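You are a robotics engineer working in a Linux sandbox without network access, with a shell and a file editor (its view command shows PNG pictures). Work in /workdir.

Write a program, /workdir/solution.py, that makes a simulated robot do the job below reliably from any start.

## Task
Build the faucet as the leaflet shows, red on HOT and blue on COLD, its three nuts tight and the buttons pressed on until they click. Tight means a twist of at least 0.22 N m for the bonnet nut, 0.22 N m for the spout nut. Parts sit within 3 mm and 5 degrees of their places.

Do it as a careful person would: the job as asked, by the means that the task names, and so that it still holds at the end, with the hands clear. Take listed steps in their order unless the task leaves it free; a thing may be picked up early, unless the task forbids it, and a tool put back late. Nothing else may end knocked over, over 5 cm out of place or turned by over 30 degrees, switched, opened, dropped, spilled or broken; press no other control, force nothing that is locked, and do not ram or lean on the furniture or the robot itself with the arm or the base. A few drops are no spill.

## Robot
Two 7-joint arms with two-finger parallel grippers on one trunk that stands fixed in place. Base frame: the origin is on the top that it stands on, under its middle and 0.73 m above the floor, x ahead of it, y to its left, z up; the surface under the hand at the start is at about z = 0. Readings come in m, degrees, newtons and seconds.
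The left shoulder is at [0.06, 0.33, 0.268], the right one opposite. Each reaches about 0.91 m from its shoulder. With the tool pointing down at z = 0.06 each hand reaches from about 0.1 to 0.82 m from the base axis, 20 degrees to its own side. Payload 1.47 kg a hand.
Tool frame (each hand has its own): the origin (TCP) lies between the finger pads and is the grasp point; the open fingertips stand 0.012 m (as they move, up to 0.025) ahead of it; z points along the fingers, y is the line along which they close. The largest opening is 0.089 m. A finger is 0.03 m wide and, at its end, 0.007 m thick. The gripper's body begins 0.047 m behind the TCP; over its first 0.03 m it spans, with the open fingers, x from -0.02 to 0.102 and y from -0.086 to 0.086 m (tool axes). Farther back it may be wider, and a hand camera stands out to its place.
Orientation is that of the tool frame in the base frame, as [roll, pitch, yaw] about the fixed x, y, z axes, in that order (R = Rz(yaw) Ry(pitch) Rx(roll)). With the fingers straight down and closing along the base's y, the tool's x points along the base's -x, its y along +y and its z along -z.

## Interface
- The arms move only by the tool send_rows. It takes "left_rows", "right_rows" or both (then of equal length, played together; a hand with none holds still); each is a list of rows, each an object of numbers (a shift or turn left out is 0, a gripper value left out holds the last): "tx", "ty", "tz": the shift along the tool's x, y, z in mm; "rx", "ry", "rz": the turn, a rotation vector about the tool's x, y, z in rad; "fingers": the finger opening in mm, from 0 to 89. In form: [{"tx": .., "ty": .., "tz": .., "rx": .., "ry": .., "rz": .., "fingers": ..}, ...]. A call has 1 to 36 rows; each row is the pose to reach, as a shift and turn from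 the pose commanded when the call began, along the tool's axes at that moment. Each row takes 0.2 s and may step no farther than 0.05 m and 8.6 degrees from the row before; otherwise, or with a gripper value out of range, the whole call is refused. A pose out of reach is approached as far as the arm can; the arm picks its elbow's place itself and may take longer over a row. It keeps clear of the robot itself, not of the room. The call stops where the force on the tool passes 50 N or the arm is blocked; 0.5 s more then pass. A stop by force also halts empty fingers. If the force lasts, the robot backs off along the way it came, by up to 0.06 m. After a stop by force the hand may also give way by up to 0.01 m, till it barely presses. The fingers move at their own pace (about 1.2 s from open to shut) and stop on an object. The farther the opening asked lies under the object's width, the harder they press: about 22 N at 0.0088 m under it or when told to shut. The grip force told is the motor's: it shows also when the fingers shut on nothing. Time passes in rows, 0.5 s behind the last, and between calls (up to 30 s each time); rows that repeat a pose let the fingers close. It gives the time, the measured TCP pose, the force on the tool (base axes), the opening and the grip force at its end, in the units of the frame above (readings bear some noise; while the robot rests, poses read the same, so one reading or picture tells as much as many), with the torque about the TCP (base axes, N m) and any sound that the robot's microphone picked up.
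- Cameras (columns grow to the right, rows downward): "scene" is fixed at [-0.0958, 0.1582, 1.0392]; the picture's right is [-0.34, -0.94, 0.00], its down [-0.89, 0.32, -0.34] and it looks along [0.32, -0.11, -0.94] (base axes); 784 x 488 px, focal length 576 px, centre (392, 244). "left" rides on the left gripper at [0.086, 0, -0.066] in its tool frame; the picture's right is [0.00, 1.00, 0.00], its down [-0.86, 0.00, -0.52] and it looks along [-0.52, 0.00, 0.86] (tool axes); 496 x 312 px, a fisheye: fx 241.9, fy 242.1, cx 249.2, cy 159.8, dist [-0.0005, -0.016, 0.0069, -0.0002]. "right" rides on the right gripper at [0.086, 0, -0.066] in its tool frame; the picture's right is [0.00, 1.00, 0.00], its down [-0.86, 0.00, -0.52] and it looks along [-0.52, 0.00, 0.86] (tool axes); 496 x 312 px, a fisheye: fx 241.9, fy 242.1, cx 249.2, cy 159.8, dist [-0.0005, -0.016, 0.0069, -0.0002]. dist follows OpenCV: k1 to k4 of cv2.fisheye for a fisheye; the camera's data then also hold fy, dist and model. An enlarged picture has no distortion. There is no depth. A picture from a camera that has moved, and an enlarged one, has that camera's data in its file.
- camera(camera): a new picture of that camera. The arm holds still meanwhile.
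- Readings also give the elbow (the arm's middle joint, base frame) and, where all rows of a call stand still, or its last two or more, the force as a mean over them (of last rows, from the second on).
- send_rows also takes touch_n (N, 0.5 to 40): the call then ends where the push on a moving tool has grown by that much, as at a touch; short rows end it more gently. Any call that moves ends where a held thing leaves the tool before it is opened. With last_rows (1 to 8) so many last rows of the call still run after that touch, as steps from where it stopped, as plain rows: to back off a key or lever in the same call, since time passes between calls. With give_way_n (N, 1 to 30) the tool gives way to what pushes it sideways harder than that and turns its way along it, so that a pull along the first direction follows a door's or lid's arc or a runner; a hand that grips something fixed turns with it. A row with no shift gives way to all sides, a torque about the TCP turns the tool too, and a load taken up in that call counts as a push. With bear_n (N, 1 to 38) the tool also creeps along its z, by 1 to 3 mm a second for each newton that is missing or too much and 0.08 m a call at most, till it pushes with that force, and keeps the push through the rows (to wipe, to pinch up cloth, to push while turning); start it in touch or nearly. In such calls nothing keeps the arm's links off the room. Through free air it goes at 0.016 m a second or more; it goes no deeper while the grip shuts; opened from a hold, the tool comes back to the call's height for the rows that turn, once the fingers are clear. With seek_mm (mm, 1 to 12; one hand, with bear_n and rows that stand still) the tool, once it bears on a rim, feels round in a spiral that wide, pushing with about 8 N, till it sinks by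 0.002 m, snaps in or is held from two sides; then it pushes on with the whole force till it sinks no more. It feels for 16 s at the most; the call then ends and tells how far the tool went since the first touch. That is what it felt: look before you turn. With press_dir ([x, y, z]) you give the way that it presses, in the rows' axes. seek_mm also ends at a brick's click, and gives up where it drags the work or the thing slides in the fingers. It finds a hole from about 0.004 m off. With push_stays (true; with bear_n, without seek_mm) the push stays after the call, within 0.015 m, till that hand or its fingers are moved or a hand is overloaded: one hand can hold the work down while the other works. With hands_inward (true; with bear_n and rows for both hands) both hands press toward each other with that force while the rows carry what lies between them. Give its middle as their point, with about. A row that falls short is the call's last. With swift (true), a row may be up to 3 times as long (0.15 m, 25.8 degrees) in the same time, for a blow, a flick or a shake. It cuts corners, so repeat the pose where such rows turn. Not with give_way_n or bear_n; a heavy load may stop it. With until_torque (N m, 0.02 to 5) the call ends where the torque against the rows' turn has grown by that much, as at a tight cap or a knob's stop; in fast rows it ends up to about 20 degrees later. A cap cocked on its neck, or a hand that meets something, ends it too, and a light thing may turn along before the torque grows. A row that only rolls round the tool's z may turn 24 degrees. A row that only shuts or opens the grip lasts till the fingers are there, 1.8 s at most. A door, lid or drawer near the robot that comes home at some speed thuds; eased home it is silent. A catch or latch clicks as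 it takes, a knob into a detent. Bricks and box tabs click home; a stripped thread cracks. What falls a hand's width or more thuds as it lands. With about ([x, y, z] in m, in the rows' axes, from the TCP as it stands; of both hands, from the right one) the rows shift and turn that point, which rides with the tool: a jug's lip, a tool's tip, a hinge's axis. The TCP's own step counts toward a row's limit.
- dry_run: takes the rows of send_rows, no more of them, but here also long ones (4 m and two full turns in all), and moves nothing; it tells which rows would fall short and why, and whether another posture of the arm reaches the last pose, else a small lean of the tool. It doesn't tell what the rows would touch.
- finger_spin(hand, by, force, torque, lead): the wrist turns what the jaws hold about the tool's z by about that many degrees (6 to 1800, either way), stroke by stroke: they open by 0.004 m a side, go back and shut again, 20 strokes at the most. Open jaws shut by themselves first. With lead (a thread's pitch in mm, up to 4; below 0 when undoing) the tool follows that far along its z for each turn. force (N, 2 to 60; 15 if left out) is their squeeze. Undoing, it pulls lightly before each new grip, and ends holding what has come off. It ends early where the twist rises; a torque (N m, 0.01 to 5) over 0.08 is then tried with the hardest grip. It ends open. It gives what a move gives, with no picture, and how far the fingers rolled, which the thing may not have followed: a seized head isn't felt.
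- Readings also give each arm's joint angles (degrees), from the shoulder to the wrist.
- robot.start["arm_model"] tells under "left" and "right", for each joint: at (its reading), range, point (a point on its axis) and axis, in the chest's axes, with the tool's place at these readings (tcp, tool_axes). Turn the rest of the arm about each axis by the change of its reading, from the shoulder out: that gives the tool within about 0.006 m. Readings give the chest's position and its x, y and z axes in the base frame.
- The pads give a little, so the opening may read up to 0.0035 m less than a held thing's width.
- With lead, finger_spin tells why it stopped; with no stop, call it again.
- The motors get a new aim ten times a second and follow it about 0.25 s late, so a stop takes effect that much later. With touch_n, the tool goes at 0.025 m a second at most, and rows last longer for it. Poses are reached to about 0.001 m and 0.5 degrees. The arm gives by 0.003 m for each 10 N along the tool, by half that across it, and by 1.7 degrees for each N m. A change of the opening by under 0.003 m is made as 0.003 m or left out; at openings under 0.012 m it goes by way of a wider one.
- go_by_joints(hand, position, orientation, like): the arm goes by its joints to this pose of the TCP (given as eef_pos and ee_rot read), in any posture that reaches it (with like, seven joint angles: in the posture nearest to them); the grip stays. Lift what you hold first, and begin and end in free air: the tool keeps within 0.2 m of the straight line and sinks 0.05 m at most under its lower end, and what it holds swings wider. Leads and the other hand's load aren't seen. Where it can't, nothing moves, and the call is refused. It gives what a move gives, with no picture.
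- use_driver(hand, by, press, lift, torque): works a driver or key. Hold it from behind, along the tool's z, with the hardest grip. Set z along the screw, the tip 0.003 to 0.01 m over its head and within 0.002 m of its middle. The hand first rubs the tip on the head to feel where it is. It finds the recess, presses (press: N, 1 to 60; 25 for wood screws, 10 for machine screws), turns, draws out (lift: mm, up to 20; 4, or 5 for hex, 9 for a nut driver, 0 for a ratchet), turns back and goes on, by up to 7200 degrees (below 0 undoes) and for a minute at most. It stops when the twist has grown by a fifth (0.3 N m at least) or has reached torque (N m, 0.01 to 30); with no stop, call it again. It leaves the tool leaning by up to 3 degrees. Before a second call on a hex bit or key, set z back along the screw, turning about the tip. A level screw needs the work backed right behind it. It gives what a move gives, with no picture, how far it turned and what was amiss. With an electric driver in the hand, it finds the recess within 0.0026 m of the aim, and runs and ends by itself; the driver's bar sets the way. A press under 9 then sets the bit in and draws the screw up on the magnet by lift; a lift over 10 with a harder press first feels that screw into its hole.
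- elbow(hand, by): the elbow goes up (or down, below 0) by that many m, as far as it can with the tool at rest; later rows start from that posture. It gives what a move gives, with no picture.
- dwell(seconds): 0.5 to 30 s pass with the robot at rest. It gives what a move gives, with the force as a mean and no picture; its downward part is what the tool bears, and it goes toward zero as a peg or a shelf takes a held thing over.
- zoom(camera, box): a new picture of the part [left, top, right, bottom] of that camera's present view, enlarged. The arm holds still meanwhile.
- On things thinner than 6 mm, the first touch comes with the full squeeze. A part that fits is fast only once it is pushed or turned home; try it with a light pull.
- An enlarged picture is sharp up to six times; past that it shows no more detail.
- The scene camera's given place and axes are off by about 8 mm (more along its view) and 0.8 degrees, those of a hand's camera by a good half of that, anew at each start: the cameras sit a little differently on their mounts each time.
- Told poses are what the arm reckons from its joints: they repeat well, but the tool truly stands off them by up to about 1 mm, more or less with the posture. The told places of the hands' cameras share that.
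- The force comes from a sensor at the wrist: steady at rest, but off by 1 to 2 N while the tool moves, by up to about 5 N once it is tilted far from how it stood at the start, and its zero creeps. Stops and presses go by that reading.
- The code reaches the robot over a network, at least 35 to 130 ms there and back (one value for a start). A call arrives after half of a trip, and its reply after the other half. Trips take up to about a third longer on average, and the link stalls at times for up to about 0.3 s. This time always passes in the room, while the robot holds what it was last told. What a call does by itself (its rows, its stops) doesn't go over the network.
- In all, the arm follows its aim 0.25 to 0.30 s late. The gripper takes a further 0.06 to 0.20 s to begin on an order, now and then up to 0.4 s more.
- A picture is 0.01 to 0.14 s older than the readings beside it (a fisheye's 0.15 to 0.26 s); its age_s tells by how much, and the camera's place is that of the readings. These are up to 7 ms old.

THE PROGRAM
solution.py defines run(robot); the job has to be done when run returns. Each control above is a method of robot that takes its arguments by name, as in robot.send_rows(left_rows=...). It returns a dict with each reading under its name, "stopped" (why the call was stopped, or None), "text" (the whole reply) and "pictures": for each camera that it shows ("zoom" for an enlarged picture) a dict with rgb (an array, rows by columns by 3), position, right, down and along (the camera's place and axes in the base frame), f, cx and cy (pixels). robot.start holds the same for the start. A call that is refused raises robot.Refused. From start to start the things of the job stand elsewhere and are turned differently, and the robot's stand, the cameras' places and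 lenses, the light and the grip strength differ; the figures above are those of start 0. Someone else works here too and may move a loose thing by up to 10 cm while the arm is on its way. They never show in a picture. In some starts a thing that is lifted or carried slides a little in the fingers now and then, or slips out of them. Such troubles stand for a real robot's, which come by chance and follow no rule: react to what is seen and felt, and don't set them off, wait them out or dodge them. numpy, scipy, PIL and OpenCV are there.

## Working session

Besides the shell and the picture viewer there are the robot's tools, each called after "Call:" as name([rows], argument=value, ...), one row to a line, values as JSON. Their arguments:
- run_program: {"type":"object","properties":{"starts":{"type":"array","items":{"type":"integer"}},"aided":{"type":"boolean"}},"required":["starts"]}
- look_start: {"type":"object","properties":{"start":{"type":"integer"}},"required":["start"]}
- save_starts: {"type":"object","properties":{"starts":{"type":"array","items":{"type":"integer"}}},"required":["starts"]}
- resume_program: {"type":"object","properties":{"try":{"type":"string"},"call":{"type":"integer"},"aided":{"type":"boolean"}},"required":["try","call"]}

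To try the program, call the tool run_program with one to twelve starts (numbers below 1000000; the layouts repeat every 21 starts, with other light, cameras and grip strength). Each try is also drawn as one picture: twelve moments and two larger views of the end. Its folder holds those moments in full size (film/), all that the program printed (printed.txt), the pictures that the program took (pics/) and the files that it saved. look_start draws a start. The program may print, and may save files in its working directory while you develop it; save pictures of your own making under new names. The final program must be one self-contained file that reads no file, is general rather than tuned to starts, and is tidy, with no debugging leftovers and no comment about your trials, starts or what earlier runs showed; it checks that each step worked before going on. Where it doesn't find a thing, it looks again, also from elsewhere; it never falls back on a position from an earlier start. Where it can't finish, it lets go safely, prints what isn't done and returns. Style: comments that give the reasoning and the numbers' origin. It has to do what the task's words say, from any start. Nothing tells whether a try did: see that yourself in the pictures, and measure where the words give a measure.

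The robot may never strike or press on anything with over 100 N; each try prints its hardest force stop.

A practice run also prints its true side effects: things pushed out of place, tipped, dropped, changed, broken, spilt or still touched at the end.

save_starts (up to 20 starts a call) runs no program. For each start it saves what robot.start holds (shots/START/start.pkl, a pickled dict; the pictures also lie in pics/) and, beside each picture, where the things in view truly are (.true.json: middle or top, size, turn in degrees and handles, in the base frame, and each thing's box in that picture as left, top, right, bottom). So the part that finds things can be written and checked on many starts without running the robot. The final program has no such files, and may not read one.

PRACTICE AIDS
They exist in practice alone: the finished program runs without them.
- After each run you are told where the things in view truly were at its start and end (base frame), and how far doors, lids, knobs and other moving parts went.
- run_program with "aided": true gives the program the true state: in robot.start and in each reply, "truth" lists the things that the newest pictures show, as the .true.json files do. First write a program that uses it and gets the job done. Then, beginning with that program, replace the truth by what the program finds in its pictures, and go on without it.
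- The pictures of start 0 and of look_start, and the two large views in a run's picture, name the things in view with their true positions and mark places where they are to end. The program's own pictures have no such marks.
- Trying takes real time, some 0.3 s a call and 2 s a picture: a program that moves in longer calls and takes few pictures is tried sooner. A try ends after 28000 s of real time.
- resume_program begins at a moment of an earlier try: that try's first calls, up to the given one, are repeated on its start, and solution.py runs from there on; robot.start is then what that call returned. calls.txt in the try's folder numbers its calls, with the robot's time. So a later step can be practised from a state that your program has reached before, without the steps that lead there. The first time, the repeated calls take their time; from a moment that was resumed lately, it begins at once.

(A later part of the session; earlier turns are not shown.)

Call:
run_program(starts=[249,231,232,233,234,235,236,237,238,239,240,241])

```text
start 249: the program ran to its end; ended at 1304 s after 566 calls; force stops 0; side effects: none; picture: runs/057_start249/film.png
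truly, at the start (base frame, m): cover plate middle [0.209, 0.015, 0.007], turned -80.0 degrees; valve seal middle [0.154, -0.173, 0.007], turned -68.0 degrees; hot cartridge middle [0.099, 0.129, 0.037], turned -77.0 degrees; valve shroud middle [0.283, -0.183, 0.025], turned -92.0 degrees; cross handle middle [0.365, 0.193, 0.008], turned -49.0 degrees; valve seal middle [0.2, -0.179, 0.007], turned -84.0 degrees; cold cartridge middle [0.077, 0.227, 0.037], turned -77.0 degrees; valve shroud middle [0.326, -0.339, 0.025], turned -86.0 degrees; cross handle middle [0.274, 0.228, 0.008], turned -72.0 degrees; spray diverter middle [0.088, 0.178, 0.022], turned -77.0 degrees; bearing ring middle [0.389, -0.324, 0.004], turned -92.0 degrees; swivel spout middle [0.363, 0.381, 0.056], turned -87.0 degrees; bonnet nut middle [0.198, 0.219, 0.009], turned -116.0 degrees; hot button middle [0.277, -0.244, 0.006], turned -66.0 degrees; bonnet nut middle [0.213, 0.309, 0.009], turned -94.0 degrees; cold button middle [0.396, -0.237, 0.006], turned -89.0 degrees
truly, at the end (base frame, m): cover plate middle [0.31, -0.001, 0.07], turned -90.0 degrees; valve seal middle [0.311, -0.102, 0.08], turned -93.0 degrees; hot cartridge middle [0.309, 0.102, 0.119], turned -47.0 degrees; valve shroud middle [0.311, -0.102, 0.102], turned -77.0 degrees; cross handle middle [0.311, -0.102, 0.135], turned -179.0 degrees; valve seal middle [0.31, 0.102, 0.08], turned -22.0 degrees; cold cartridge middle [0.31, -0.102, 0.119], turned -57.0 degrees; valve shroud middle [0.31, 0.102, 0.102], turned 15.0 degrees; cross handle middle [0.309, 0.102, 0.135], turned -91.0 degrees; spray diverter middle [0.31, 0.0, 0.116], turned -58.0 degrees; bearing ring middle [0.31, 0.0, 0.081], turned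 -38.0 degrees; swivel spout middle [0.228, 0.0, 0.127], turned -90.0 degrees; bonnet nut middle [0.31, -0.102, 0.109], turned -166.0 degrees; hot button middle [0.309, 0.102, 0.149], turned -9.0 degrees; bonnet nut middle [0.31, 0.102, 0.109], turned -139.0 degrees; cold button middle [0.311, -0.102, 0.151], turned -22.0 degrees
Trouble with the hot button: the fingers did not close on it
The faucet is built.

start 231: the program ran to its end; ended at 1155 s after 494 calls; force stops 0; side effects: none; picture: runs/057_start231/film.png
truly, at the start (base frame, m): cover plate middle [0.233, -0.082, 0.007], turned -91.0 degrees; valve seal middle [0.166, -0.141, 0.007], turned -103.0 degrees; hot cartridge middle [0.175, 0.144, 0.037], turned -93.0 degrees; valve shroud middle [0.323, -0.246, 0.025], turned -92.0 degrees; cross handle middle [0.406, 0.142, 0.008], turned -70.0 degrees; valve seal middle [0.246, -0.347, 0.007], turned -120.0 degrees; cold cartridge middle [0.18, 0.244, 0.037], turned -93.0 degrees; valve shroud middle [0.332, -0.381, 0.025], turned -93.0 degrees; cross handle middle [0.383, 0.272, 0.008], turned -47.0 degrees; spray diverter middle [0.177, 0.194, 0.022], turned -93.0 degrees; bearing ring middle [0.52, -0.258, 0.004], turned -72.0 degrees; swivel spout middle [0.395, 0.381, 0.056], turned -101.0 degrees; bonnet nut middle [0.251, 0.164, 0.009], turned -97.0 degrees; hot button middle [0.389, -0.373, 0.006], turned -124.0 degrees; bonnet nut middle [0.315, 0.174, 0.009], turned -68.0 degrees; cold button middle [0.398, -0.217, 0.006], turned -121.0 degrees
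truly, at the end (base frame, m): cover plate middle [0.36, -0.05, 0.07], turned -90.0 degrees; valve seal middle [0.359, 0.052, 0.08], turned -120.0 degrees; hot cartridge middle [0.36, 0.052, 0.119], turned -77.0 degrees; valve shroud middle [0.36, 0.053, 0.102], turned 13.0 degrees; cross handle middle [0.361, -0.152, 0.135], turned 180.0 degrees; valve seal middle [0.36, -0.152, 0.08], turned -90.0 degrees; cold cartridge middle [0.361, -0.152, 0.119], turned -117.0 degrees; valve shroud middle [0.36, -0.151, 0.102], turned 12.0 degrees; cross handle middle [0.36, 0.052, 0.135], turned -89.0 degrees; spray diverter middle [0.36, -0.05, 0.116], turned -91.0 degrees; bearing ring middle [0.36, -0.05, 0.081], turned -174.0 degrees; swivel spout middle [0.278, -0.053, 0.127], turned -88.0 degrees; bonnet nut middle [0.36, 0.052, 0.109], turned -137.0 degrees; hot button middle [0.36, 0.052, 0.149], turned -20.0 degrees; bonnet nut middle [0.36, -0.152, 0.109], turned -111.0 degrees; cold button middle [0.361, -0.152, 0.149], turned 15.0 degrees
The faucet is built.

start 232: the program ran to its end; ended at 1319 s after 623 calls; force stops 0; side effects: none; picture: runs/057_start232/film.png
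truly, at the start (base frame, m): cover plate middle [0.223, 0.018, 0.007], turned -76.0 degrees; valve seal middle [0.089, -0.14, 0.007], turned -86.0 degrees; hot cartridge middle [0.155, 0.223, 0.037], turned -104.0 degrees; valve shroud middle [0.259, -0.172, 0.025], turned -69.0 degrees; cross handle middle [0.389, 0.097, 0.008], turned -95.0 degrees; valve seal middle [0.148, -0.224, 0.007], turned -108.0 degrees; cold cartridge middle [0.179, 0.32, 0.037], turned -104.0 degrees; valve shroud middle [0.194, -0.311, 0.025], turned -105.0 degrees; cross handle middle [0.459, 0.294, 0.008], turned -32.0 degrees; spray diverter middle [0.167, 0.271, 0.022], turned -104.0 degrees; bearing ring middle [0.425, -0.289, 0.004], turned -70.0 degrees; swivel spout middle [0.377, 0.409, 0.056], turned -90.0 degrees; bonnet nut middle [0.262, 0.211, 0.009], turned -114.0 degrees; hot button middle [0.335, -0.24, 0.006], turned -83.0 degrees; bonnet nut middle [0.261, 0.275, 0.009], turned -85.0 degrees; cold button middle [0.4, -0.108, 0.006], turned -81.0 degrees
truly, at the end (base frame, m): cover plate middle [0.31, -0.001, 0.07], turned -90.0 degrees; valve seal middle [0.31, -0.102, 0.08], turned -120.0 degrees; hot cartridge middle [0.31, 0.102, 0.119], turned -103.0 degrees; valve shroud middle [0.31, -0.102, 0.102], turned 65.0 degrees; cross handle middle [0.31, -0.101, 0.135], turned 180.0 degrees; valve seal middle [0.31, 0.102, 0.08], turned -154.0 degrees; cold cartridge middle [0.31, -0.102, 0.119], turned -156.0 degrees; valve shroud middle [0.31, 0.102, 0.102], turned -65.0 degrees; cross handle middle [0.31, 0.101, 0.135], turned -90.0 degrees; spray diverter middle [0.31, 0.0, 0.116], turned -133.0 degrees; bearing ring middle [0.31, 0.0, 0.081], turned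 -52.0 degrees; swivel spout middle [0.228, 0.0, 0.127], turned -90.0 degrees; bonnet nut middle [0.31, 0.102, 0.109], turned -143.0 degrees; hot button middle [0.31, 0.102, 0.149], turned -47.0 degrees; bonnet nut middle [0.31, -0.102, 0.109], turned -147.0 degrees; cold button middle [0.31, -0.102, 0.149], turned -64.0 degrees
Trouble with the plate: it slipped out of the fingers
Trouble with the hot seal: it slipped out of the fingers
Trouble with the hot seal: the hands cannot meet
The faucet is built.

start 233: the program ran to its end; ended at 1151 s after 506 calls; force stops 0; side effects: none; picture: runs/057_start233/film.png
truly, at the start (base frame, m): cover plate middle [0.249, -0.087, 0.007], turned -119.0 degrees; valve seal middle [0.234, -0.245, 0.007], turned -82.0 degrees; hot cartridge middle [0.201, 0.153, 0.037], turned -105.0 degrees; valve shroud middle [0.294, -0.269, 0.025], turned -86.0 degrees; cross handle middle [0.403, 0.135, 0.008], turned -43.0 degrees; valve seal middle [0.167, -0.273, 0.007], turned -79.0 degrees; cold cartridge middle [0.226, 0.25, 0.037], turned -105.0 degrees; valve shroud middle [0.315, -0.373, 0.025], turned -114.0 degrees; cross handle middle [0.5, 0.163, 0.008], turned -69.0 degrees; spray diverter middle [0.213, 0.201, 0.022], turned -105.0 degrees; bearing ring middle [0.456, -0.366, 0.004], turned -78.0 degrees; swivel spout middle [0.28, 0.342, 0.056], turned -100.0 degrees; bonnet nut middle [0.306, 0.138, 0.009], turned -86.0 degrees; hot button middle [0.355, -0.31, 0.006], turned -124.0 degrees; bonnet nut middle [0.306, 0.24, 0.009], turned -74.0 degrees; cold button middle [0.413, -0.253, 0.006], turned -57.0 degrees
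truly, at the end (base frame, m): cover plate middle [0.36, -0.049, 0.07], turned -90.0 degrees; valve seal middle [0.361, -0.152, 0.08], turned -31.0 degrees; hot cartridge middle [0.36, 0.052, 0.119], turned -104.0 degrees; valve shroud middle [0.36, 0.052, 0.102], turned -51.0 degrees; cross handle middle [0.36, -0.151, 0.135], turned -179.0 degrees; valve seal middle [0.36, 0.052, 0.08], turned -120.0 degrees; cold cartridge middle [0.36, -0.151, 0.119], turned -134.0 degrees; valve shroud middle [0.36, -0.151, 0.102], turned -9.0 degrees; cross handle middle [0.36, 0.051, 0.135], turned -91.0 degrees; spray diverter middle [0.36, -0.05, 0.116], turned -134.0 degrees; bearing ring middle [0.36, -0.05, 0.081], turned 115.0 degrees; swivel spout middle [0.278, -0.051, 0.127], turned -89.0 degrees; bonnet nut middle [0.36, -0.152, 0.109], turned 121.0 degrees; hot button middle [0.36, 0.052, 0.149], turned -74.0 degrees; bonnet nut middle [0.36, 0.052, 0.109], turned -117.0 degrees; cold button middle [0.36, -0.152, 0.151], turned 3.0 degrees
Trouble with the hot seal: it slipped out of the fingers
The faucet is built.

start 234: the program ran to its end; ended at 1906 s after 729 calls; force stops 0; side effects: none; picture: runs/057_start234/film.png
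truly, at the start (base frame, m): cover plate middle [0.221, -0.075, 0.007], turned -110.0 degrees; valve seal middle [0.108, -0.133, 0.007], turned -126.0 degrees; hot cartridge middle [0.191, 0.173, 0.037], turned -107.0 degrees; valve shroud middle [0.333, -0.265, 0.025], turned -87.0 degrees; cross handle middle [0.448, 0.072, 0.008], turned -36.0 degrees; valve seal middle [0.194, -0.295, 0.007], turned -91.0 degrees; cold cartridge middle [0.22, 0.269, 0.037], turned -107.0 degrees; valve shroud middle [0.327, -0.346, 0.025], turned -71.0 degrees; cross handle middle [0.429, 0.238, 0.008], turned -71.0 degrees; spray diverter middle [0.205, 0.221, 0.022], turned -107.0 degrees; bearing ring middle [0.525, -0.343, 0.004], turned -73.0 degrees; swivel spout middle [0.382, 0.363, 0.056], turned -77.0 degrees; bonnet nut middle [0.312, 0.159, 0.009], turned -73.0 degrees; hot button middle [0.464, -0.251, 0.006], turned -119.0 degrees; bonnet nut middle [0.304, 0.241, 0.009], turned -69.0 degrees; cold button middle [0.404, -0.219, 0.006], turned -83.0 degrees
truly, at the end (base frame, m): cover plate middle [0.361, -0.051, 0.07], turned -90.0 degrees; valve seal middle [0.36, 0.052, 0.08], turned -156.0 degrees; hot cartridge middle [0.36, 0.052, 0.119], turned -107.0 degrees; valve shroud middle [0.36, 0.052, 0.102], turned -46.0 degrees; cross handle middle [0.36, 0.052, 0.135], turned 1.0 degrees; valve seal middle [0.36, -0.151, 0.08], turned -74.0 degrees; cold cartridge middle [0.36, -0.152, 0.119], turned -147.0 degrees; valve shroud middle [0.36, -0.152, 0.102], turned 34.0 degrees; cross handle middle [0.361, -0.152, 0.135], turned -90.0 degrees; spray diverter middle [0.359, -0.05, 0.116], turned -143.0 degrees; bearing ring middle [0.36, -0.05, 0.081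], turned 47.0 degrees; swivel spout middle [0.278, -0.053, 0.127], turned -88.0 degrees; bonnet nut middle [0.36, -0.152, 0.109], turned -118.0 degrees; hot button middle [0.36, 0.052, 0.149], turned -80.0 degrees; bonnet nut middle [0.36, 0.052, 0.109], turned -117.0 degrees; cold button middle [0.36, -0.152, 0.151], turned 53.0 degrees
Trouble with the cold seal: the fingers did not close on it
Trouble with the spout: it is not on its post
Trouble with the spout: it is not where it was seen
The faucet is built.

start 235: the program ran to its end; ended at 1352 s after 602 calls; force stops 0; side effects: none; picture: runs/057_start235/film.png
truly, at the start (base frame, m): cover plate middle [0.157, -0.025, 0.007], turned -73.0 degrees; valve seal middle [0.194, -0.207, 0.007], turned -128.0 degrees; hot cartridge middle [0.162, 0.202, 0.037], turned -95.0 degrees; valve shroud middle [0.251, -0.209, 0.025], turned -89.0 degrees; cross handle middle [0.406, 0.173, 0.008], turned -70.0 degrees; valve seal middle [0.145, -0.225, 0.007], turned -85.0 degrees; cold cartridge middle [0.17, 0.302, 0.037], turned -95.0 degrees; valve shroud middle [0.277, -0.311, 0.025], turned -101.0 degrees; cross handle middle [0.406, 0.284, 0.008], turned -20.0 degrees; spray diverter middle [0.166, 0.252, 0.022], turned -95.0 degrees; bearing ring middle [0.413, -0.201, 0.004], turned -119.0 degrees; swivel spout middle [0.27, 0.39, 0.056], turned -90.0 degrees; bonnet nut middle [0.237, 0.2, 0.009], turned -105.0 degrees; hot button middle [0.424, -0.266, 0.006], turned -106.0 degrees; bonnet nut middle [0.257, 0.298, 0.009], turned -93.0 degrees; cold button middle [0.4, -0.104, 0.006], turned -118.0 degrees
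truly, at the end (base frame, m): cover plate middle [0.31, 0.0, 0.07], turned -90.0 degrees; valve seal middle [0.31, -0.102, 0.08], turned -97.0 degrees; hot cartridge middle [0.31, 0.102, 0.119], turned -92.0 degrees; valve shroud middle [0.31, -0.102, 0.102], turned -74.0 degrees; cross handle middle [0.311, -0.102, 0.135], turned -90.0 degrees; valve seal middle [0.31, 0.102, 0.08], turned -60.0 degrees; cold cartridge middle [0.311, -0.102, 0.119], turned -140.0 degrees; valve shroud middle [0.31, 0.102, 0.102], turned -34.0 degrees; cross handle middle [0.31, 0.102, 0.135], turned -89.0 degrees; spray diverter middle [0.31, 0.0, 0.116], turned -126.0 degrees; bearing ring middle [0.31, 0.0, 0.081], turned -85.0 degrees; swivel spout middle [0.228, 0.0, 0.127], turned -91.0 degrees; bonnet nut middle [0.31, 0.102, 0.109], turned -155.0 degrees; hot button middle [0.31, 0.102, 0.149], turned -56.0 degrees; bonnet nut middle [0.31, -0.102, 0.109], turned -155.0 degrees; cold button middle [0.311, -0.102, 0.149], turned -103.0 degrees
Trouble with the hot shroud: it slipped out of the fingers
Trouble with the hot shroud: the hands cannot meet
The faucet is built.

start 236: the program ran to its end; ended at 1460 s after 650 calls; force stops 0; side effects: none; picture: runs/057_start236/film.png
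truly, at the start (base frame, m): cover plate middle [0.212, 0.02, 0.007], turned -75.0 degrees; valve seal middle [0.061, -0.081, 0.007], turned -87.0 degrees; hot cartridge middle [0.164, 0.206, 0.037], turned -116.0 degrees; valve shroud middle [0.261, -0.208, 0.025], turned -79.0 degrees; cross handle middle [0.382, 0.133, 0.008], turned -44.0 degrees; valve seal middle [0.056, -0.137, 0.007], turned -123.0 degrees; cold cartridge middle [0.207, 0.296, 0.037], turned -116.0 degrees; valve shroud middle [0.265, -0.331, 0.025], turned -89.0 degrees; cross handle middle [0.41, 0.304, 0.008], turned -23.0 degrees; spray diverter middle [0.185, 0.251, 0.022], turned -116.0 degrees; bearing ring middle [0.405, -0.259, 0.004], turned -116.0 degrees; swivel spout middle [0.375, 0.421, 0.056], turned -74.0 degrees; bonnet nut middle [0.276, 0.207, 0.009], turned -88.0 degrees; hot button middle [0.321, -0.326, 0.006], turned -74.0 degrees; bonnet nut middle [0.279, 0.268, 0.009], turned -90.0 degrees; cold button middle [0.337, -0.173, 0.006], turned -126.0 degrees
truly, at the end (base frame, m): 
Trouble with the cold seal: the fingers did not close on it
Trouble with the cold seal: it is not where it was seen
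Trouble with the cold seal: it is not where it was seen
Trouble with the cold handle: the fingers did not close on it
Trouble with the hot button: the arm fell short of its goal
The faucet is built.

start 237: the program ran to its end; ended at 1128 s after 484 calls; force stops 0; side effects: none; picture: runs/057_start237/film.png
truly, at the start (base frame, m): cover plate middle [0.21, -0.071, 0.007], turned -117.0 degrees; valve seal middle [0.25, -0.239, 0.007], turned -106.0 degrees; hot cartridge middle [0.185, 0.166, 0.037], turned -120.0 degrees; valve shroud middle [0.34, -0.247, 0.025], turned -116.0 degrees; cross handle middle [0.459, 0.16, 0.008], turned -89.0 degrees; valve seal middle [0.206, -0.228, 0.007], turned -112.0 degrees; cold cartridge middle [0.236, 0.252, 0.037], turned -120.0 degrees; valve shroud middle [0.336, -0.36, 0.025], turned -72.0 degrees; cross handle middle [0.487, 0.251, 0.008], turned -22.0 degrees; spray diverter middle [0.211, 0.209, 0.022], turned -120.0 degrees; bearing ring middle [0.461, -0.371, 0.004], turned -100.0 degrees; swivel spout middle [0.37, 0.384, 0.056], turned -90.0 degrees; bonnet nut middle [0.319, 0.167, 0.009], turned -104.0 degrees; hot button middle [0.485, -0.288, 0.006], turned -96.0 degrees; bonnet nut middle [0.311, 0.265, 0.009], turned -82.0 degrees; cold button middle [0.483, -0.229, 0.006], turned -114.0 degrees
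truly, at the end (base frame, m): cover plate middle [0.36, -0.05, 0.07], turned -90.0 degrees; valve seal middle [0.36, -0.152, 0.08], turned -60.0 degrees; hot cartridge middle [0.36, 0.052, 0.119], turned -110.0 degrees; valve shroud middle [0.361, 0.053, 0.102], turned -81.0 degrees; cross handle middle [0.36, -0.152, 0.135], turned -179.0 degrees; valve seal middle [0.359, 0.052, 0.08], turned -118.0 degrees; cold cartridge middle [0.361, -0.152, 0.119], turned -155.0 degrees; valve shroud middle [0.36, -0.152, 0.102], turned 18.0 degrees; cross handle middle [0.36, 0.052, 0.135], turned -90.0 degrees; spray diverter middle [0.36, -0.05, 0.116], turned -136.0 degrees; bearing ring middle [0.36, -0.05, 0.081], turned -11.0 degrees; swivel spout middle [0.278, -0.051, 0.127], turned -89.0 degrees; bonnet nut middle [0.36, -0.152, 0.109], turned -151.0 degrees; hot button middle [0.361, 0.053, 0.151], turned -111.0 degrees; bonnet nut middle [0.36, 0.052, 0.109], turned -124.0 degrees; cold button middle [0.361, -0.152, 0.149], turned -144.0 degrees
Trouble with the plate: it does not sit right
The faucet is built.

start 238: the program ran to its end; ended at 1139 s after 482 calls; force stops 1, the hardest at 50 N; side effects: none; picture: runs/057_start238/film.png
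truly, at the start (base frame, m): cover plate middle [0.23, -0.071, 0.007], turned -78.0 degrees; valve seal middle [0.198, -0.271, 0.007], turned -120.0 degrees; hot cartridge middle [0.154, 0.104, 0.037], turned -97.0 degrees; valve shroud middle [0.319, -0.257, 0.025], turned -86.0 degrees; cross handle middle [0.459, 0.07, 0.008], turned -55.0 degrees; valve seal middle [0.135, -0.203, 0.007], turned -126.0 degrees; cold cartridge middle [0.165, 0.204, 0.037], turned -97.0 degrees; valve shroud middle [0.245, -0.367, 0.025], turned -102.0 degrees; cross handle middle [0.401, 0.226, 0.008], turned -30.0 degrees; spray diverter middle [0.159, 0.154, 0.022], turned -97.0 degrees; bearing ring middle [0.581, -0.278, 0.004], turned -93.0 degrees; swivel spout middle [0.327, 0.331, 0.056], turned -90.0 degrees; bonnet nut middle [0.26, 0.159, 0.009], turned -121.0 degrees; hot button middle [0.33, -0.354, 0.006], turned -65.0 degrees; bonnet nut middle [0.323, 0.215, 0.009], turned -89.0 degrees; cold button middle [0.427, -0.199, 0.006], turned -103.0 degrees
truly, at the end (base frame, m): cover plate middle [0.36, -0.049, 0.07], turned -90.0 degrees; valve seal middle [0.36, -0.152, 0.08], turned -117.0 degrees; hot cartridge middle [0.36, 0.052, 0.119], turned -72.0 degrees; valve shroud middle [0.36, -0.151, 0.102], turned -55.0 degrees; cross handle middle [0.36, 0.052, 0.135], turned 0.0 degrees; valve seal middle [0.36, 0.053, 0.08], turned -161.0 degrees; cold cartridge middle [0.36, -0.152, 0.119], turned -107.0 degrees; valve shroud middle [0.36, 0.052, 0.102], turned -72.0 degrees; cross handle middle [0.36, -0.152, 0.135], turned -90.0 degrees; spray diverter middle [0.359, -0.05, 0.116], turned -86.0 degrees; bearing ring middle [0.36, -0.05, 0.081], turned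 40.0 degrees; swivel spout middle [0.278, -0.053, 0.127], turned -88.0 degrees; bonnet nut middle [0.36, -0.152, 0.109], turned -161.0 degrees; hot button middle [0.36, 0.052, 0.149], turned 35.0 degrees; bonnet nut middle [0.36, 0.052, 0.109], turned -127.0 degrees; cold button middle [0.36, -0.152, 0.149], turned -14.0 degrees
The faucet is built.

start 239: the program ran to its end; ended at 1258 s after 530 calls; force stops 0; side effects: none; picture: runs/057_start239/film.png
truly, at the start (base frame, m): cover plate middle [0.165, -0.016, 0.007], turned -110.0 degrees; valve seal middle [0.228, -0.232, 0.007], turned -67.0 degrees; hot cartridge middle [0.182, 0.181, 0.037], turned -99.0 degrees; valve shroud middle [0.287, -0.22, 0.025], turned -74.0 degrees; cross handle middle [0.383, 0.181, 0.008], turned -80.0 degrees; valve seal middle [0.146, -0.282, 0.007], turned -88.0 degrees; cold cartridge middle [0.198, 0.28, 0.037], turned -99.0 degrees; valve shroud middle [0.236, -0.33, 0.025], turned -64.0 degrees; cross handle middle [0.44, 0.274, 0.008], turned -46.0 degrees; spray diverter middle [0.19, 0.231, 0.022], turned -99.0 degrees; bearing ring middle [0.405, -0.223, 0.004], turned -99.0 degrees; swivel spout middle [0.274, 0.401, 0.056], turned -81.0 degrees; bonnet nut middle [0.265, 0.204, 0.009], turned -95.0 degrees; hot button middle [0.302, -0.279, 0.006], turned -116.0 degrees; bonnet nut middle [0.264, 0.292, 0.009], turned -103.0 degrees; cold button middle [0.35, -0.254, 0.006], turned -99.0 degrees
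truly, at the end (base frame, m): cover plate middle [0.311, 0.0, 0.07], turned -90.0 degrees; valve seal middle [0.31, 0.103, 0.08], turned -38.0 degrees; hot cartridge middle [0.31, 0.102, 0.119], turned -99.0 degrees; valve shroud middle [0.311, -0.102, 0.102], turned -59.0 degrees; cross handle middle [0.31, -0.103, 0.135], turned 180.0 degrees; valve seal middle [0.31, -0.102, 0.08], turned -29.0 degrees; cold cartridge middle [0.31, -0.102, 0.119], turned -138.0 degrees; valve shroud middle [0.31, 0.102, 0.102], turned 101.0 degrees; cross handle middle [0.31, 0.102, 0.135], turned -90.0 degrees; spray diverter middle [0.31, 0.0, 0.116], turned -127.0 degrees; bearing ring middle [0.31, 0.0, 0.081], turned -49.0 degrees; swivel spout middle [0.228, -0.002, 0.127], turned -89.0 degrees; bonnet nut middle [0.31, -0.102, 0.109], turned 112.0 degrees; hot button middle [0.31, 0.102, 0.149], turned -90.0 degrees; bonnet nut middle [0.31, 0.102, 0.109], turned -150.0 degrees; cold button middle [0.31, -0.102, 0.149], turned -68.0 degrees
Trouble with the spout nut: it slipped out of the fingers
The faucet is built.

start 240: the program ran to its end; ended at 1273 s after 565 calls; force stops 0; side effects: none; picture: runs/057_start240/film.png
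truly, at the start (base frame, m): cover plate middle [0.225, -0.013, 0.007], turned -98.0 degrees; valve seal middle [0.066, -0.123, 0.007], turned -67.0 degrees; hot cartridge middle [0.171, 0.208, 0.037], turned -89.0 degrees; valve shroud middle [0.267, -0.191, 0.025], turned -100.0 degrees; cross handle middle [0.391, 0.147, 0.008], turned -99.0 degrees; valve seal middle [0.075, -0.198, 0.007], turned -105.0 degrees; cold cartridge middle [0.169, 0.308, 0.037], turned -89.0 degrees; valve shroud middle [0.211, -0.329, 0.025], turned -83.0 degrees; cross handle middle [0.396, 0.288, 0.008], turned -65.0 degrees; spray diverter middle [0.17, 0.258, 0.022], turned -89.0 degrees; bearing ring middle [0.429, -0.33, 0.004], turned -91.0 degrees; swivel spout middle [0.389, 0.406, 0.056], turned -79.0 degrees; bonnet nut middle [0.264, 0.211, 0.009], turned -63.0 degrees; hot button middle [0.355, -0.247, 0.006], turned -115.0 degrees; bonnet nut middle [0.266, 0.32, 0.009], turned -83.0 degrees; cold button middle [0.444, -0.118, 0.006], turned -118.0 degrees
truly, at the end (base frame, m): cover plate middle [0.311, 0.0, 0.07], turned -90.0 degrees; valve seal middle [0.31, 0.102, 0.08], turned -89.0 degrees; hot cartridge middle [0.31, 0.102, 0.119], turned -89.0 degrees; valve shroud middle [0.31, -0.101, 0.102], turned -90.0 degrees; cross handle middle [0.311, -0.102, 0.135], turned -178.0 degrees; valve seal middle [0.31, -0.101, 0.08], turned -102.0 degrees; cold cartridge middle [0.311, -0.102, 0.119], turned -134.0 degrees; valve shroud middle [0.31, 0.102, 0.102], turned -39.0 degrees; cross handle middle [0.31, 0.102, 0.135], turned -92.0 degrees; spray diverter middle [0.31, 0.0, 0.116], turned -133.0 degrees; bearing ring middle [0.31, 0.0, 0.081], turned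 27.0 degrees; swivel spout middle [0.228, -0.001, 0.127], turned -89.0 degrees; bonnet nut middle [0.31, -0.102, 0.109], turned 126.0 degrees; hot button middle [0.31, 0.102, 0.149], turned -72.0 degrees; bonnet nut middle [0.31, 0.102, 0.109], turned -138.0 degrees; cold button middle [0.311, -0.102, 0.149], turned -119.0 degrees
The faucet is built.

start 241: the program ran to its end; ended at 1509 s after 658 calls; force stops 0; side effects: none; picture: runs/057_start241/film.png
truly, at the start (base frame, m): cover plate middle [0.184, 0.014, 0.007], turned -69.0 degrees; valve seal middle [0.169, -0.211, 0.007], turned -114.0 degrees; hot cartridge middle [0.166, 0.199, 0.037], turned -102.0 degrees; valve shroud middle [0.263, -0.17, 0.025], turned -100.0 degrees; cross handle middle [0.352, 0.201, 0.008], turned -55.0 degrees; valve seal middle [0.114, -0.237, 0.007], turned -62.0 degrees; cold cartridge middle [0.187, 0.297, 0.037], turned -102.0 degrees; valve shroud middle [0.282, -0.323, 0.025], turned -79.0 degrees; cross handle middle [0.358, 0.307, 0.008], turned -10.0 degrees; spray diverter middle [0.176, 0.248, 0.022], turned -102.0 degrees; bearing ring middle [0.46, -0.296, 0.004], turned -63.0 degrees; swivel spout middle [0.282, 0.407, 0.056], turned -88.0 degrees; bonnet nut middle [0.262, 0.208, 0.009], turned -88.0 degrees; hot button middle [0.34, -0.283, 0.006], turned -67.0 degrees; bonnet nut middle [0.257, 0.284, 0.009], turned -91.0 degrees; cold button middle [0.283, -0.233, 0.006], turned -64.0 degrees
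truly, at the end (base frame, m): cover plate middle [0.31, 0.0, 0.07], turned -90.0 degrees; valve seal middle [0.309, -0.102, 0.08], turned -120.0 degrees; hot cartridge middle [0.31, 0.102, 0.119], turned -102.0 degrees; valve shroud middle [0.31, -0.102, 0.102], turned -90.0 degrees; cross handle middle [0.31, 0.102, 0.135], turned 180.0 degrees; valve seal middle [0.309, 0.102, 0.08], turned -44.0 degrees; cold cartridge middle [0.31, -0.102, 0.119], turned -147.0 degrees; valve shroud middle [0.31, 0.102, 0.102], turned -30.0 degrees; cross handle middle [0.31, -0.102, 0.135], turned 0.0 degrees; spray diverter middle [0.309, 0.0, 0.116], turned -116.0 degrees; bearing ring middle [0.31, 0.0, 0.081], turned -15.0 degrees; swivel spout middle [0.228, -0.003, 0.127], turned -88.0 degrees; bonnet nut middle [0.31, 0.102, 0.109], turned -78.0 degrees; hot button middle [0.31, 0.102, 0.149], turned -18.0 degrees; bonnet nut middle [0.31, -0.102, 0.109], turned -154.0 degrees; cold button middle [0.31, -0.102, 0.149], turned -45.0 degrees
Trouble with the hot bonnet nut: it slipped out of the fingers
Trouble with the spout: it does not go onto its post
Trouble with the cold handle: the fingers did not close on it
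The faucet is built.
```

```bash
cd /workdir; ls runs | tail -20; cat tools/build.sh; wc -l src/*
```

```text
056_start223
056_start224
056_start225
056_start226
056_start227
056_start228
056_start229
056_start230
057_start231
057_start232
057_start233
057_start234
057_start235
057_start236
057_start237
057_start238
057_start239
057_start240
057_start241
057_start249
#!/bin/bash
# build.sh [dev run file]  (no argument: final program)
cd /workdir
if [ -n "$1" ]; then cat src/[0-9]*.py src/dev.py src/$1.py > solution.py; else cat src/[0-9]*.py | python3 tools/strip_log.py > solution.py; fi
python3 -c "import ast;ast.parse(open('solution.py').read())"
    70 src/00_head.py
   397 src/10_vision.py
   200 src/20_kit.py
   123 src/30_room.py
   130 src/35_holds.py
   271 src/40_arm.py
   308 src/45_bench.py
    72 src/50_move.py
   230 src/55_look.py
   302 src/60_handle.py
   238 src/70_job.py
    11 src/90_run.py
    86 src/dev.py
    30 src/dev_drop.py
     3 src/dev_run.py
    23 src/dev_survey.py
    10 src/dev_x.py
  2504 total
```

```bash
cd /workdir; grep -n -i -B12 -A12 "cannot meet" runs/057_start232/log.txt | cut -c1-220 | head -80; echo ------; grep -n -i -B12 -A12 "cannot meet" runs/057_start235/log.txt | cut -c1-220 | head -80
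```

```text
96-[227 373s] inspect hot seal [ 144.  -121.1    0. ] 0.66 -> 0.69 [ 145.9 -121.    10.6] tilt 89.98 ()
97-[228 373s] plan hot seal left ([124.9 -97.5 110.6] -168.92 -0.00 15.00) end 1 pitch 90.00 15
98-[231 378s] look hot seal 0.84 [ 138.2 -122.     9.9] off [-0.8  0.4  0.4] yaw 100.48 101.08
99-[234 384s] gripped hot seal 16.30 28.10 [0.6 0.9 0.1]
100-[236 386s] dry left hand would fall short: row 22, 23, 24, 25, 26, 27, 32, 33, 34, 35, 36 (row 22: joint 1, 2, 7 at its end (1 is at the shoulder); short by 0.002 m and 53.0 degrees; another posture of the arm reache
101-[237 386s] dry left hand would fall short: row 21, 22, 23, 24, 25, 26, 33, 34 (row 21: joint 1, 2, 7 at its end (1 is at the shoulder); short by 0.003 m and 62.0 degrees; another posture of the arm reaches the last p
102-[238 386s] dry left hand would fall short: row 19, 20, 21, 22, 23, 24, 25 (row 19: joint 1, 2, 7 at its end (1 is at the shoulder); short by 0.003 m and 65.0 degrees; another posture of the arm reaches the last pose)
103-[239 386s] dry left hand would fall short: row 21, 22, 23, 24, 25, 26 (row 21: joint 1, 2, 7 at its end (1 is at the shoulder); short by 0.002 m and 55.0 degrees; another posture of the arm reaches the last pose) [ 4
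104-[240 386s] dry left hand would fall short: row 19, 20, 21, 22, 23 (row 19: joint 1, 2, 7 at its end (1 is at the shoulder); short by 0.001 m and 58.0 degrees; another posture of the arm reaches the last pose) [ 46.  
105-[241 386s] dry left hand would fall short: row 22, 23, 24, 25, 26, 27 (row 22: joint 1, 2, 7 at its end (1 is at the shoulder); short by 0.002 m and 49.0 degrees; another posture of the arm reaches the last pose) [ 4
106-[242 386s] dry left hand would fall short: row 20, 21, 22, 23, 24, 25, 26 (row 20: joint 7 at its end (1 is at the shoulder); short by 0.001 m and 64.0 degrees; another posture of the arm reaches the last pose) [ 46.
107-[243 386s] dry left hand would fall short: row 20, 21, 22, 23, 24 (row 20: joint 1, 2, 7 at its end (1 is at the shoulder); short by 0.002 m and 53.0 degrees; another posture of the arm reaches the last pose) [ 46.  
108:[243 386s] PRINT Trouble with the hot seal: the hands cannot meet
109-[243 386s] ===== hot seal cpu 175.59
110-[244 386s] dry left hand would fall short: row 30, 31, 32, 33, 34, 35 (row 30: joint 2, 7 at its end (1 is at the shoulder); short by 0.007 m and 114.0 degrees; another posture of the arm reaches the last pose) [ 46.
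111-[245 386s] dry left hand would fall short: row 30, 31, 32, 33, 34, 35 (row 30: joint 2, 7 at its end (1 is at the shoulder); short by 0.007 m and 119.0 degrees; another posture of the arm reaches the last pose) [ 46.
112-[249 399s] set down hot seal [357.1 296.8   9.1] [ 0.5 -0.9 -0.4] [-0.3  0.7  0.6]
113-[260 409s] inspect hot seal [350.5 299.1   0. ] 0.66 -> 0.75 [350.8 299.7  10.1] tilt 89.89 ()
114-[261 413s] elbow left 73.89 [  -1.1  -23.6  -19.7  166.9   16.2   43.  -121.5]
115-[262 413s] plan hot seal left ([365.8 294.2 110.1] -20.25 -0.00 -0.01) end 1 pitch 90.00 23
116-[265 417s] look hot seal 0.87 [357.5 297.   10. ] off [ 0.1 -0.3  0.5] yaw 70.09 69.75
117-[268 423s] gripped hot seal 15.90 28.10 [0.  0.6 0.1]
118-[273 432s] elbow left -83.07 [ 36.  -37.9   5.8 154.   54.9  34.3  87. ]
119-[274 432s] meet hot seal ([325.4  17.7 297.1] 83.76 -43.88 -16.63) ([321.1 -23.2 313.3] 6.24 16.63 43.88) 0
120-[280 442s] met hot seal 0.48 off [-1.3  1.2 -1.2] 2.44 
------
157-[376 863s] elbow right -83.27 [ -9.7 -17.7 -41.4 104.8 -11.7  88.5 -79.6]
158-[377 863s] plan hot shroud left ([ 407.  -175.1  134.9] -148.08 0.00 -0.00) end 1 pitch 90.00 30
159-[380 871s] look hot shroud 0.76 [ 398.4 -180.4   23.9] off [ 0.8  0.6 -0.1] yaw 122.34 121.92
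160-[383 878s] gripped hot shroud 46.60 26.90 [-0.2  0.5  0.4]
161-[385 880s] dry left hand would fall short: row 22, 23, 24, 25, 26, 32, 33, 34, 35, 36 (row 22: joint 7 at its end (1 is at the shoulder); short by 0.001 m and 45.0 degrees; another posture of the arm reaches the last
162-[386 880s] dry left hand would fall short: row 22, 23, 24, 25, 26, 32, 33 (row 22: joint 7 at its end (1 is at the shoulder); short by 0.001 m and 47.0 degrees; another posture of the arm reaches the last pose) [ 45.
163-[387 880s] dry left hand would fall short: row 21, 22, 23, 24, 25 (row 21: joint 7 at its end (1 is at the shoulder); short by 0.002 m and 49.0 degrees; another posture of the arm reaches the last pose) [ 45.3  38.3 
164-[388 880s] dry left hand would fall short: row 19, 20, 21, 22, 23 (row 19: joint 7 at its end (1 is at the shoulder); short by 0.001 m and 45.0 degrees; another posture of the arm reaches the last pose) [ 45.3  38.3 
165-[389 880s] dry left hand would fall short: row 22, 23, 24, 25 (row 22: joint 7 at its end (1 is at the shoulder); short by 0.001 m and 40.0 degrees; another posture of the arm reaches the last pose) [ 45.3  38.3  12.
166-[390 880s] dry left hand would fall short: row 21, 22, 23, 24, 25 (row 21: joint 7 at its end (1 is at the shoulder); short by 0.001 m and 35.0 degrees; another posture of the arm reaches the last pose) [ 45.3  38.3 
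167-[391 880s] dry left hand would fall short: row 21, 22, 23, 24 (row 21: joint 7 at its end (1 is at the shoulder); short by 0.001 m and 43.0 degrees; another posture of the arm reaches the last pose) [ 45.3  38.3  12.
168-[392 880s] dry left hand would fall short: row 18, 19, 20, 21, 22 (row 18: joint 7 at its end (1 is at the shoulder); short by 0.001 m and 45.0 degrees; another posture of the arm reaches the last pose) [ 45.3  38.3 
169:[392 880s] PRINT Trouble with the hot shroud: the hands cannot meet
170-[392 880s] ===== hot shroud cpu 192.18
171-[396 891s] set down hot shroud [ 372.9 -236.7   23.9] [ 0.8 -0.1 -0.1] [0.4 0.3 0.7]
172-[407 902s] inspect hot shroud [ 350.8 -225.     0. ] 0.47 -> 0.69 [ 352.4 -225.6   22.8] tilt 90.65 ()
173-[411 914s] elbow left 69.58 [-19.4 -15.8 -34.2 105.1  -8.7  88.  -82.4]
174-[412 914s] plan hot shroud right ([ 364.8 -232.1  134.9] -27.64 -0.00 -0.01) end 1 pitch 90.00 9
175-[415 918s] look hot shroud 0.83 [ 374.4 -237.2   23.9] off [-0.1  0.1 -0.1] yaw -117.44 -117.64
176-[418 926s] gripped hot shroud 46.60 27.00 [-0.9 -0.2  0.4]
177-[423 933s] meet hot shroud ([325.8 -16.2 295.6] -83.76 -43.88 16.63) ([322.4  16.2 308.5] -6.24 16.63 -43.88) 0
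178-[429 944s] met hot shroud 0.77 off [-0.6 -1.1  0.3] 0.69 
179-[432 951s] felt -0.19 26.50 [-0.7  0.6  2. ] [-1.1 -1.7  0. ]
180-[433 952s] gripped hot shroud 47.40 27.70 [-1.4  0.7  1.9]
181-[434 954s] passed [-1.4  0.7  1.9] [-1.  -1.8  0.8]
```

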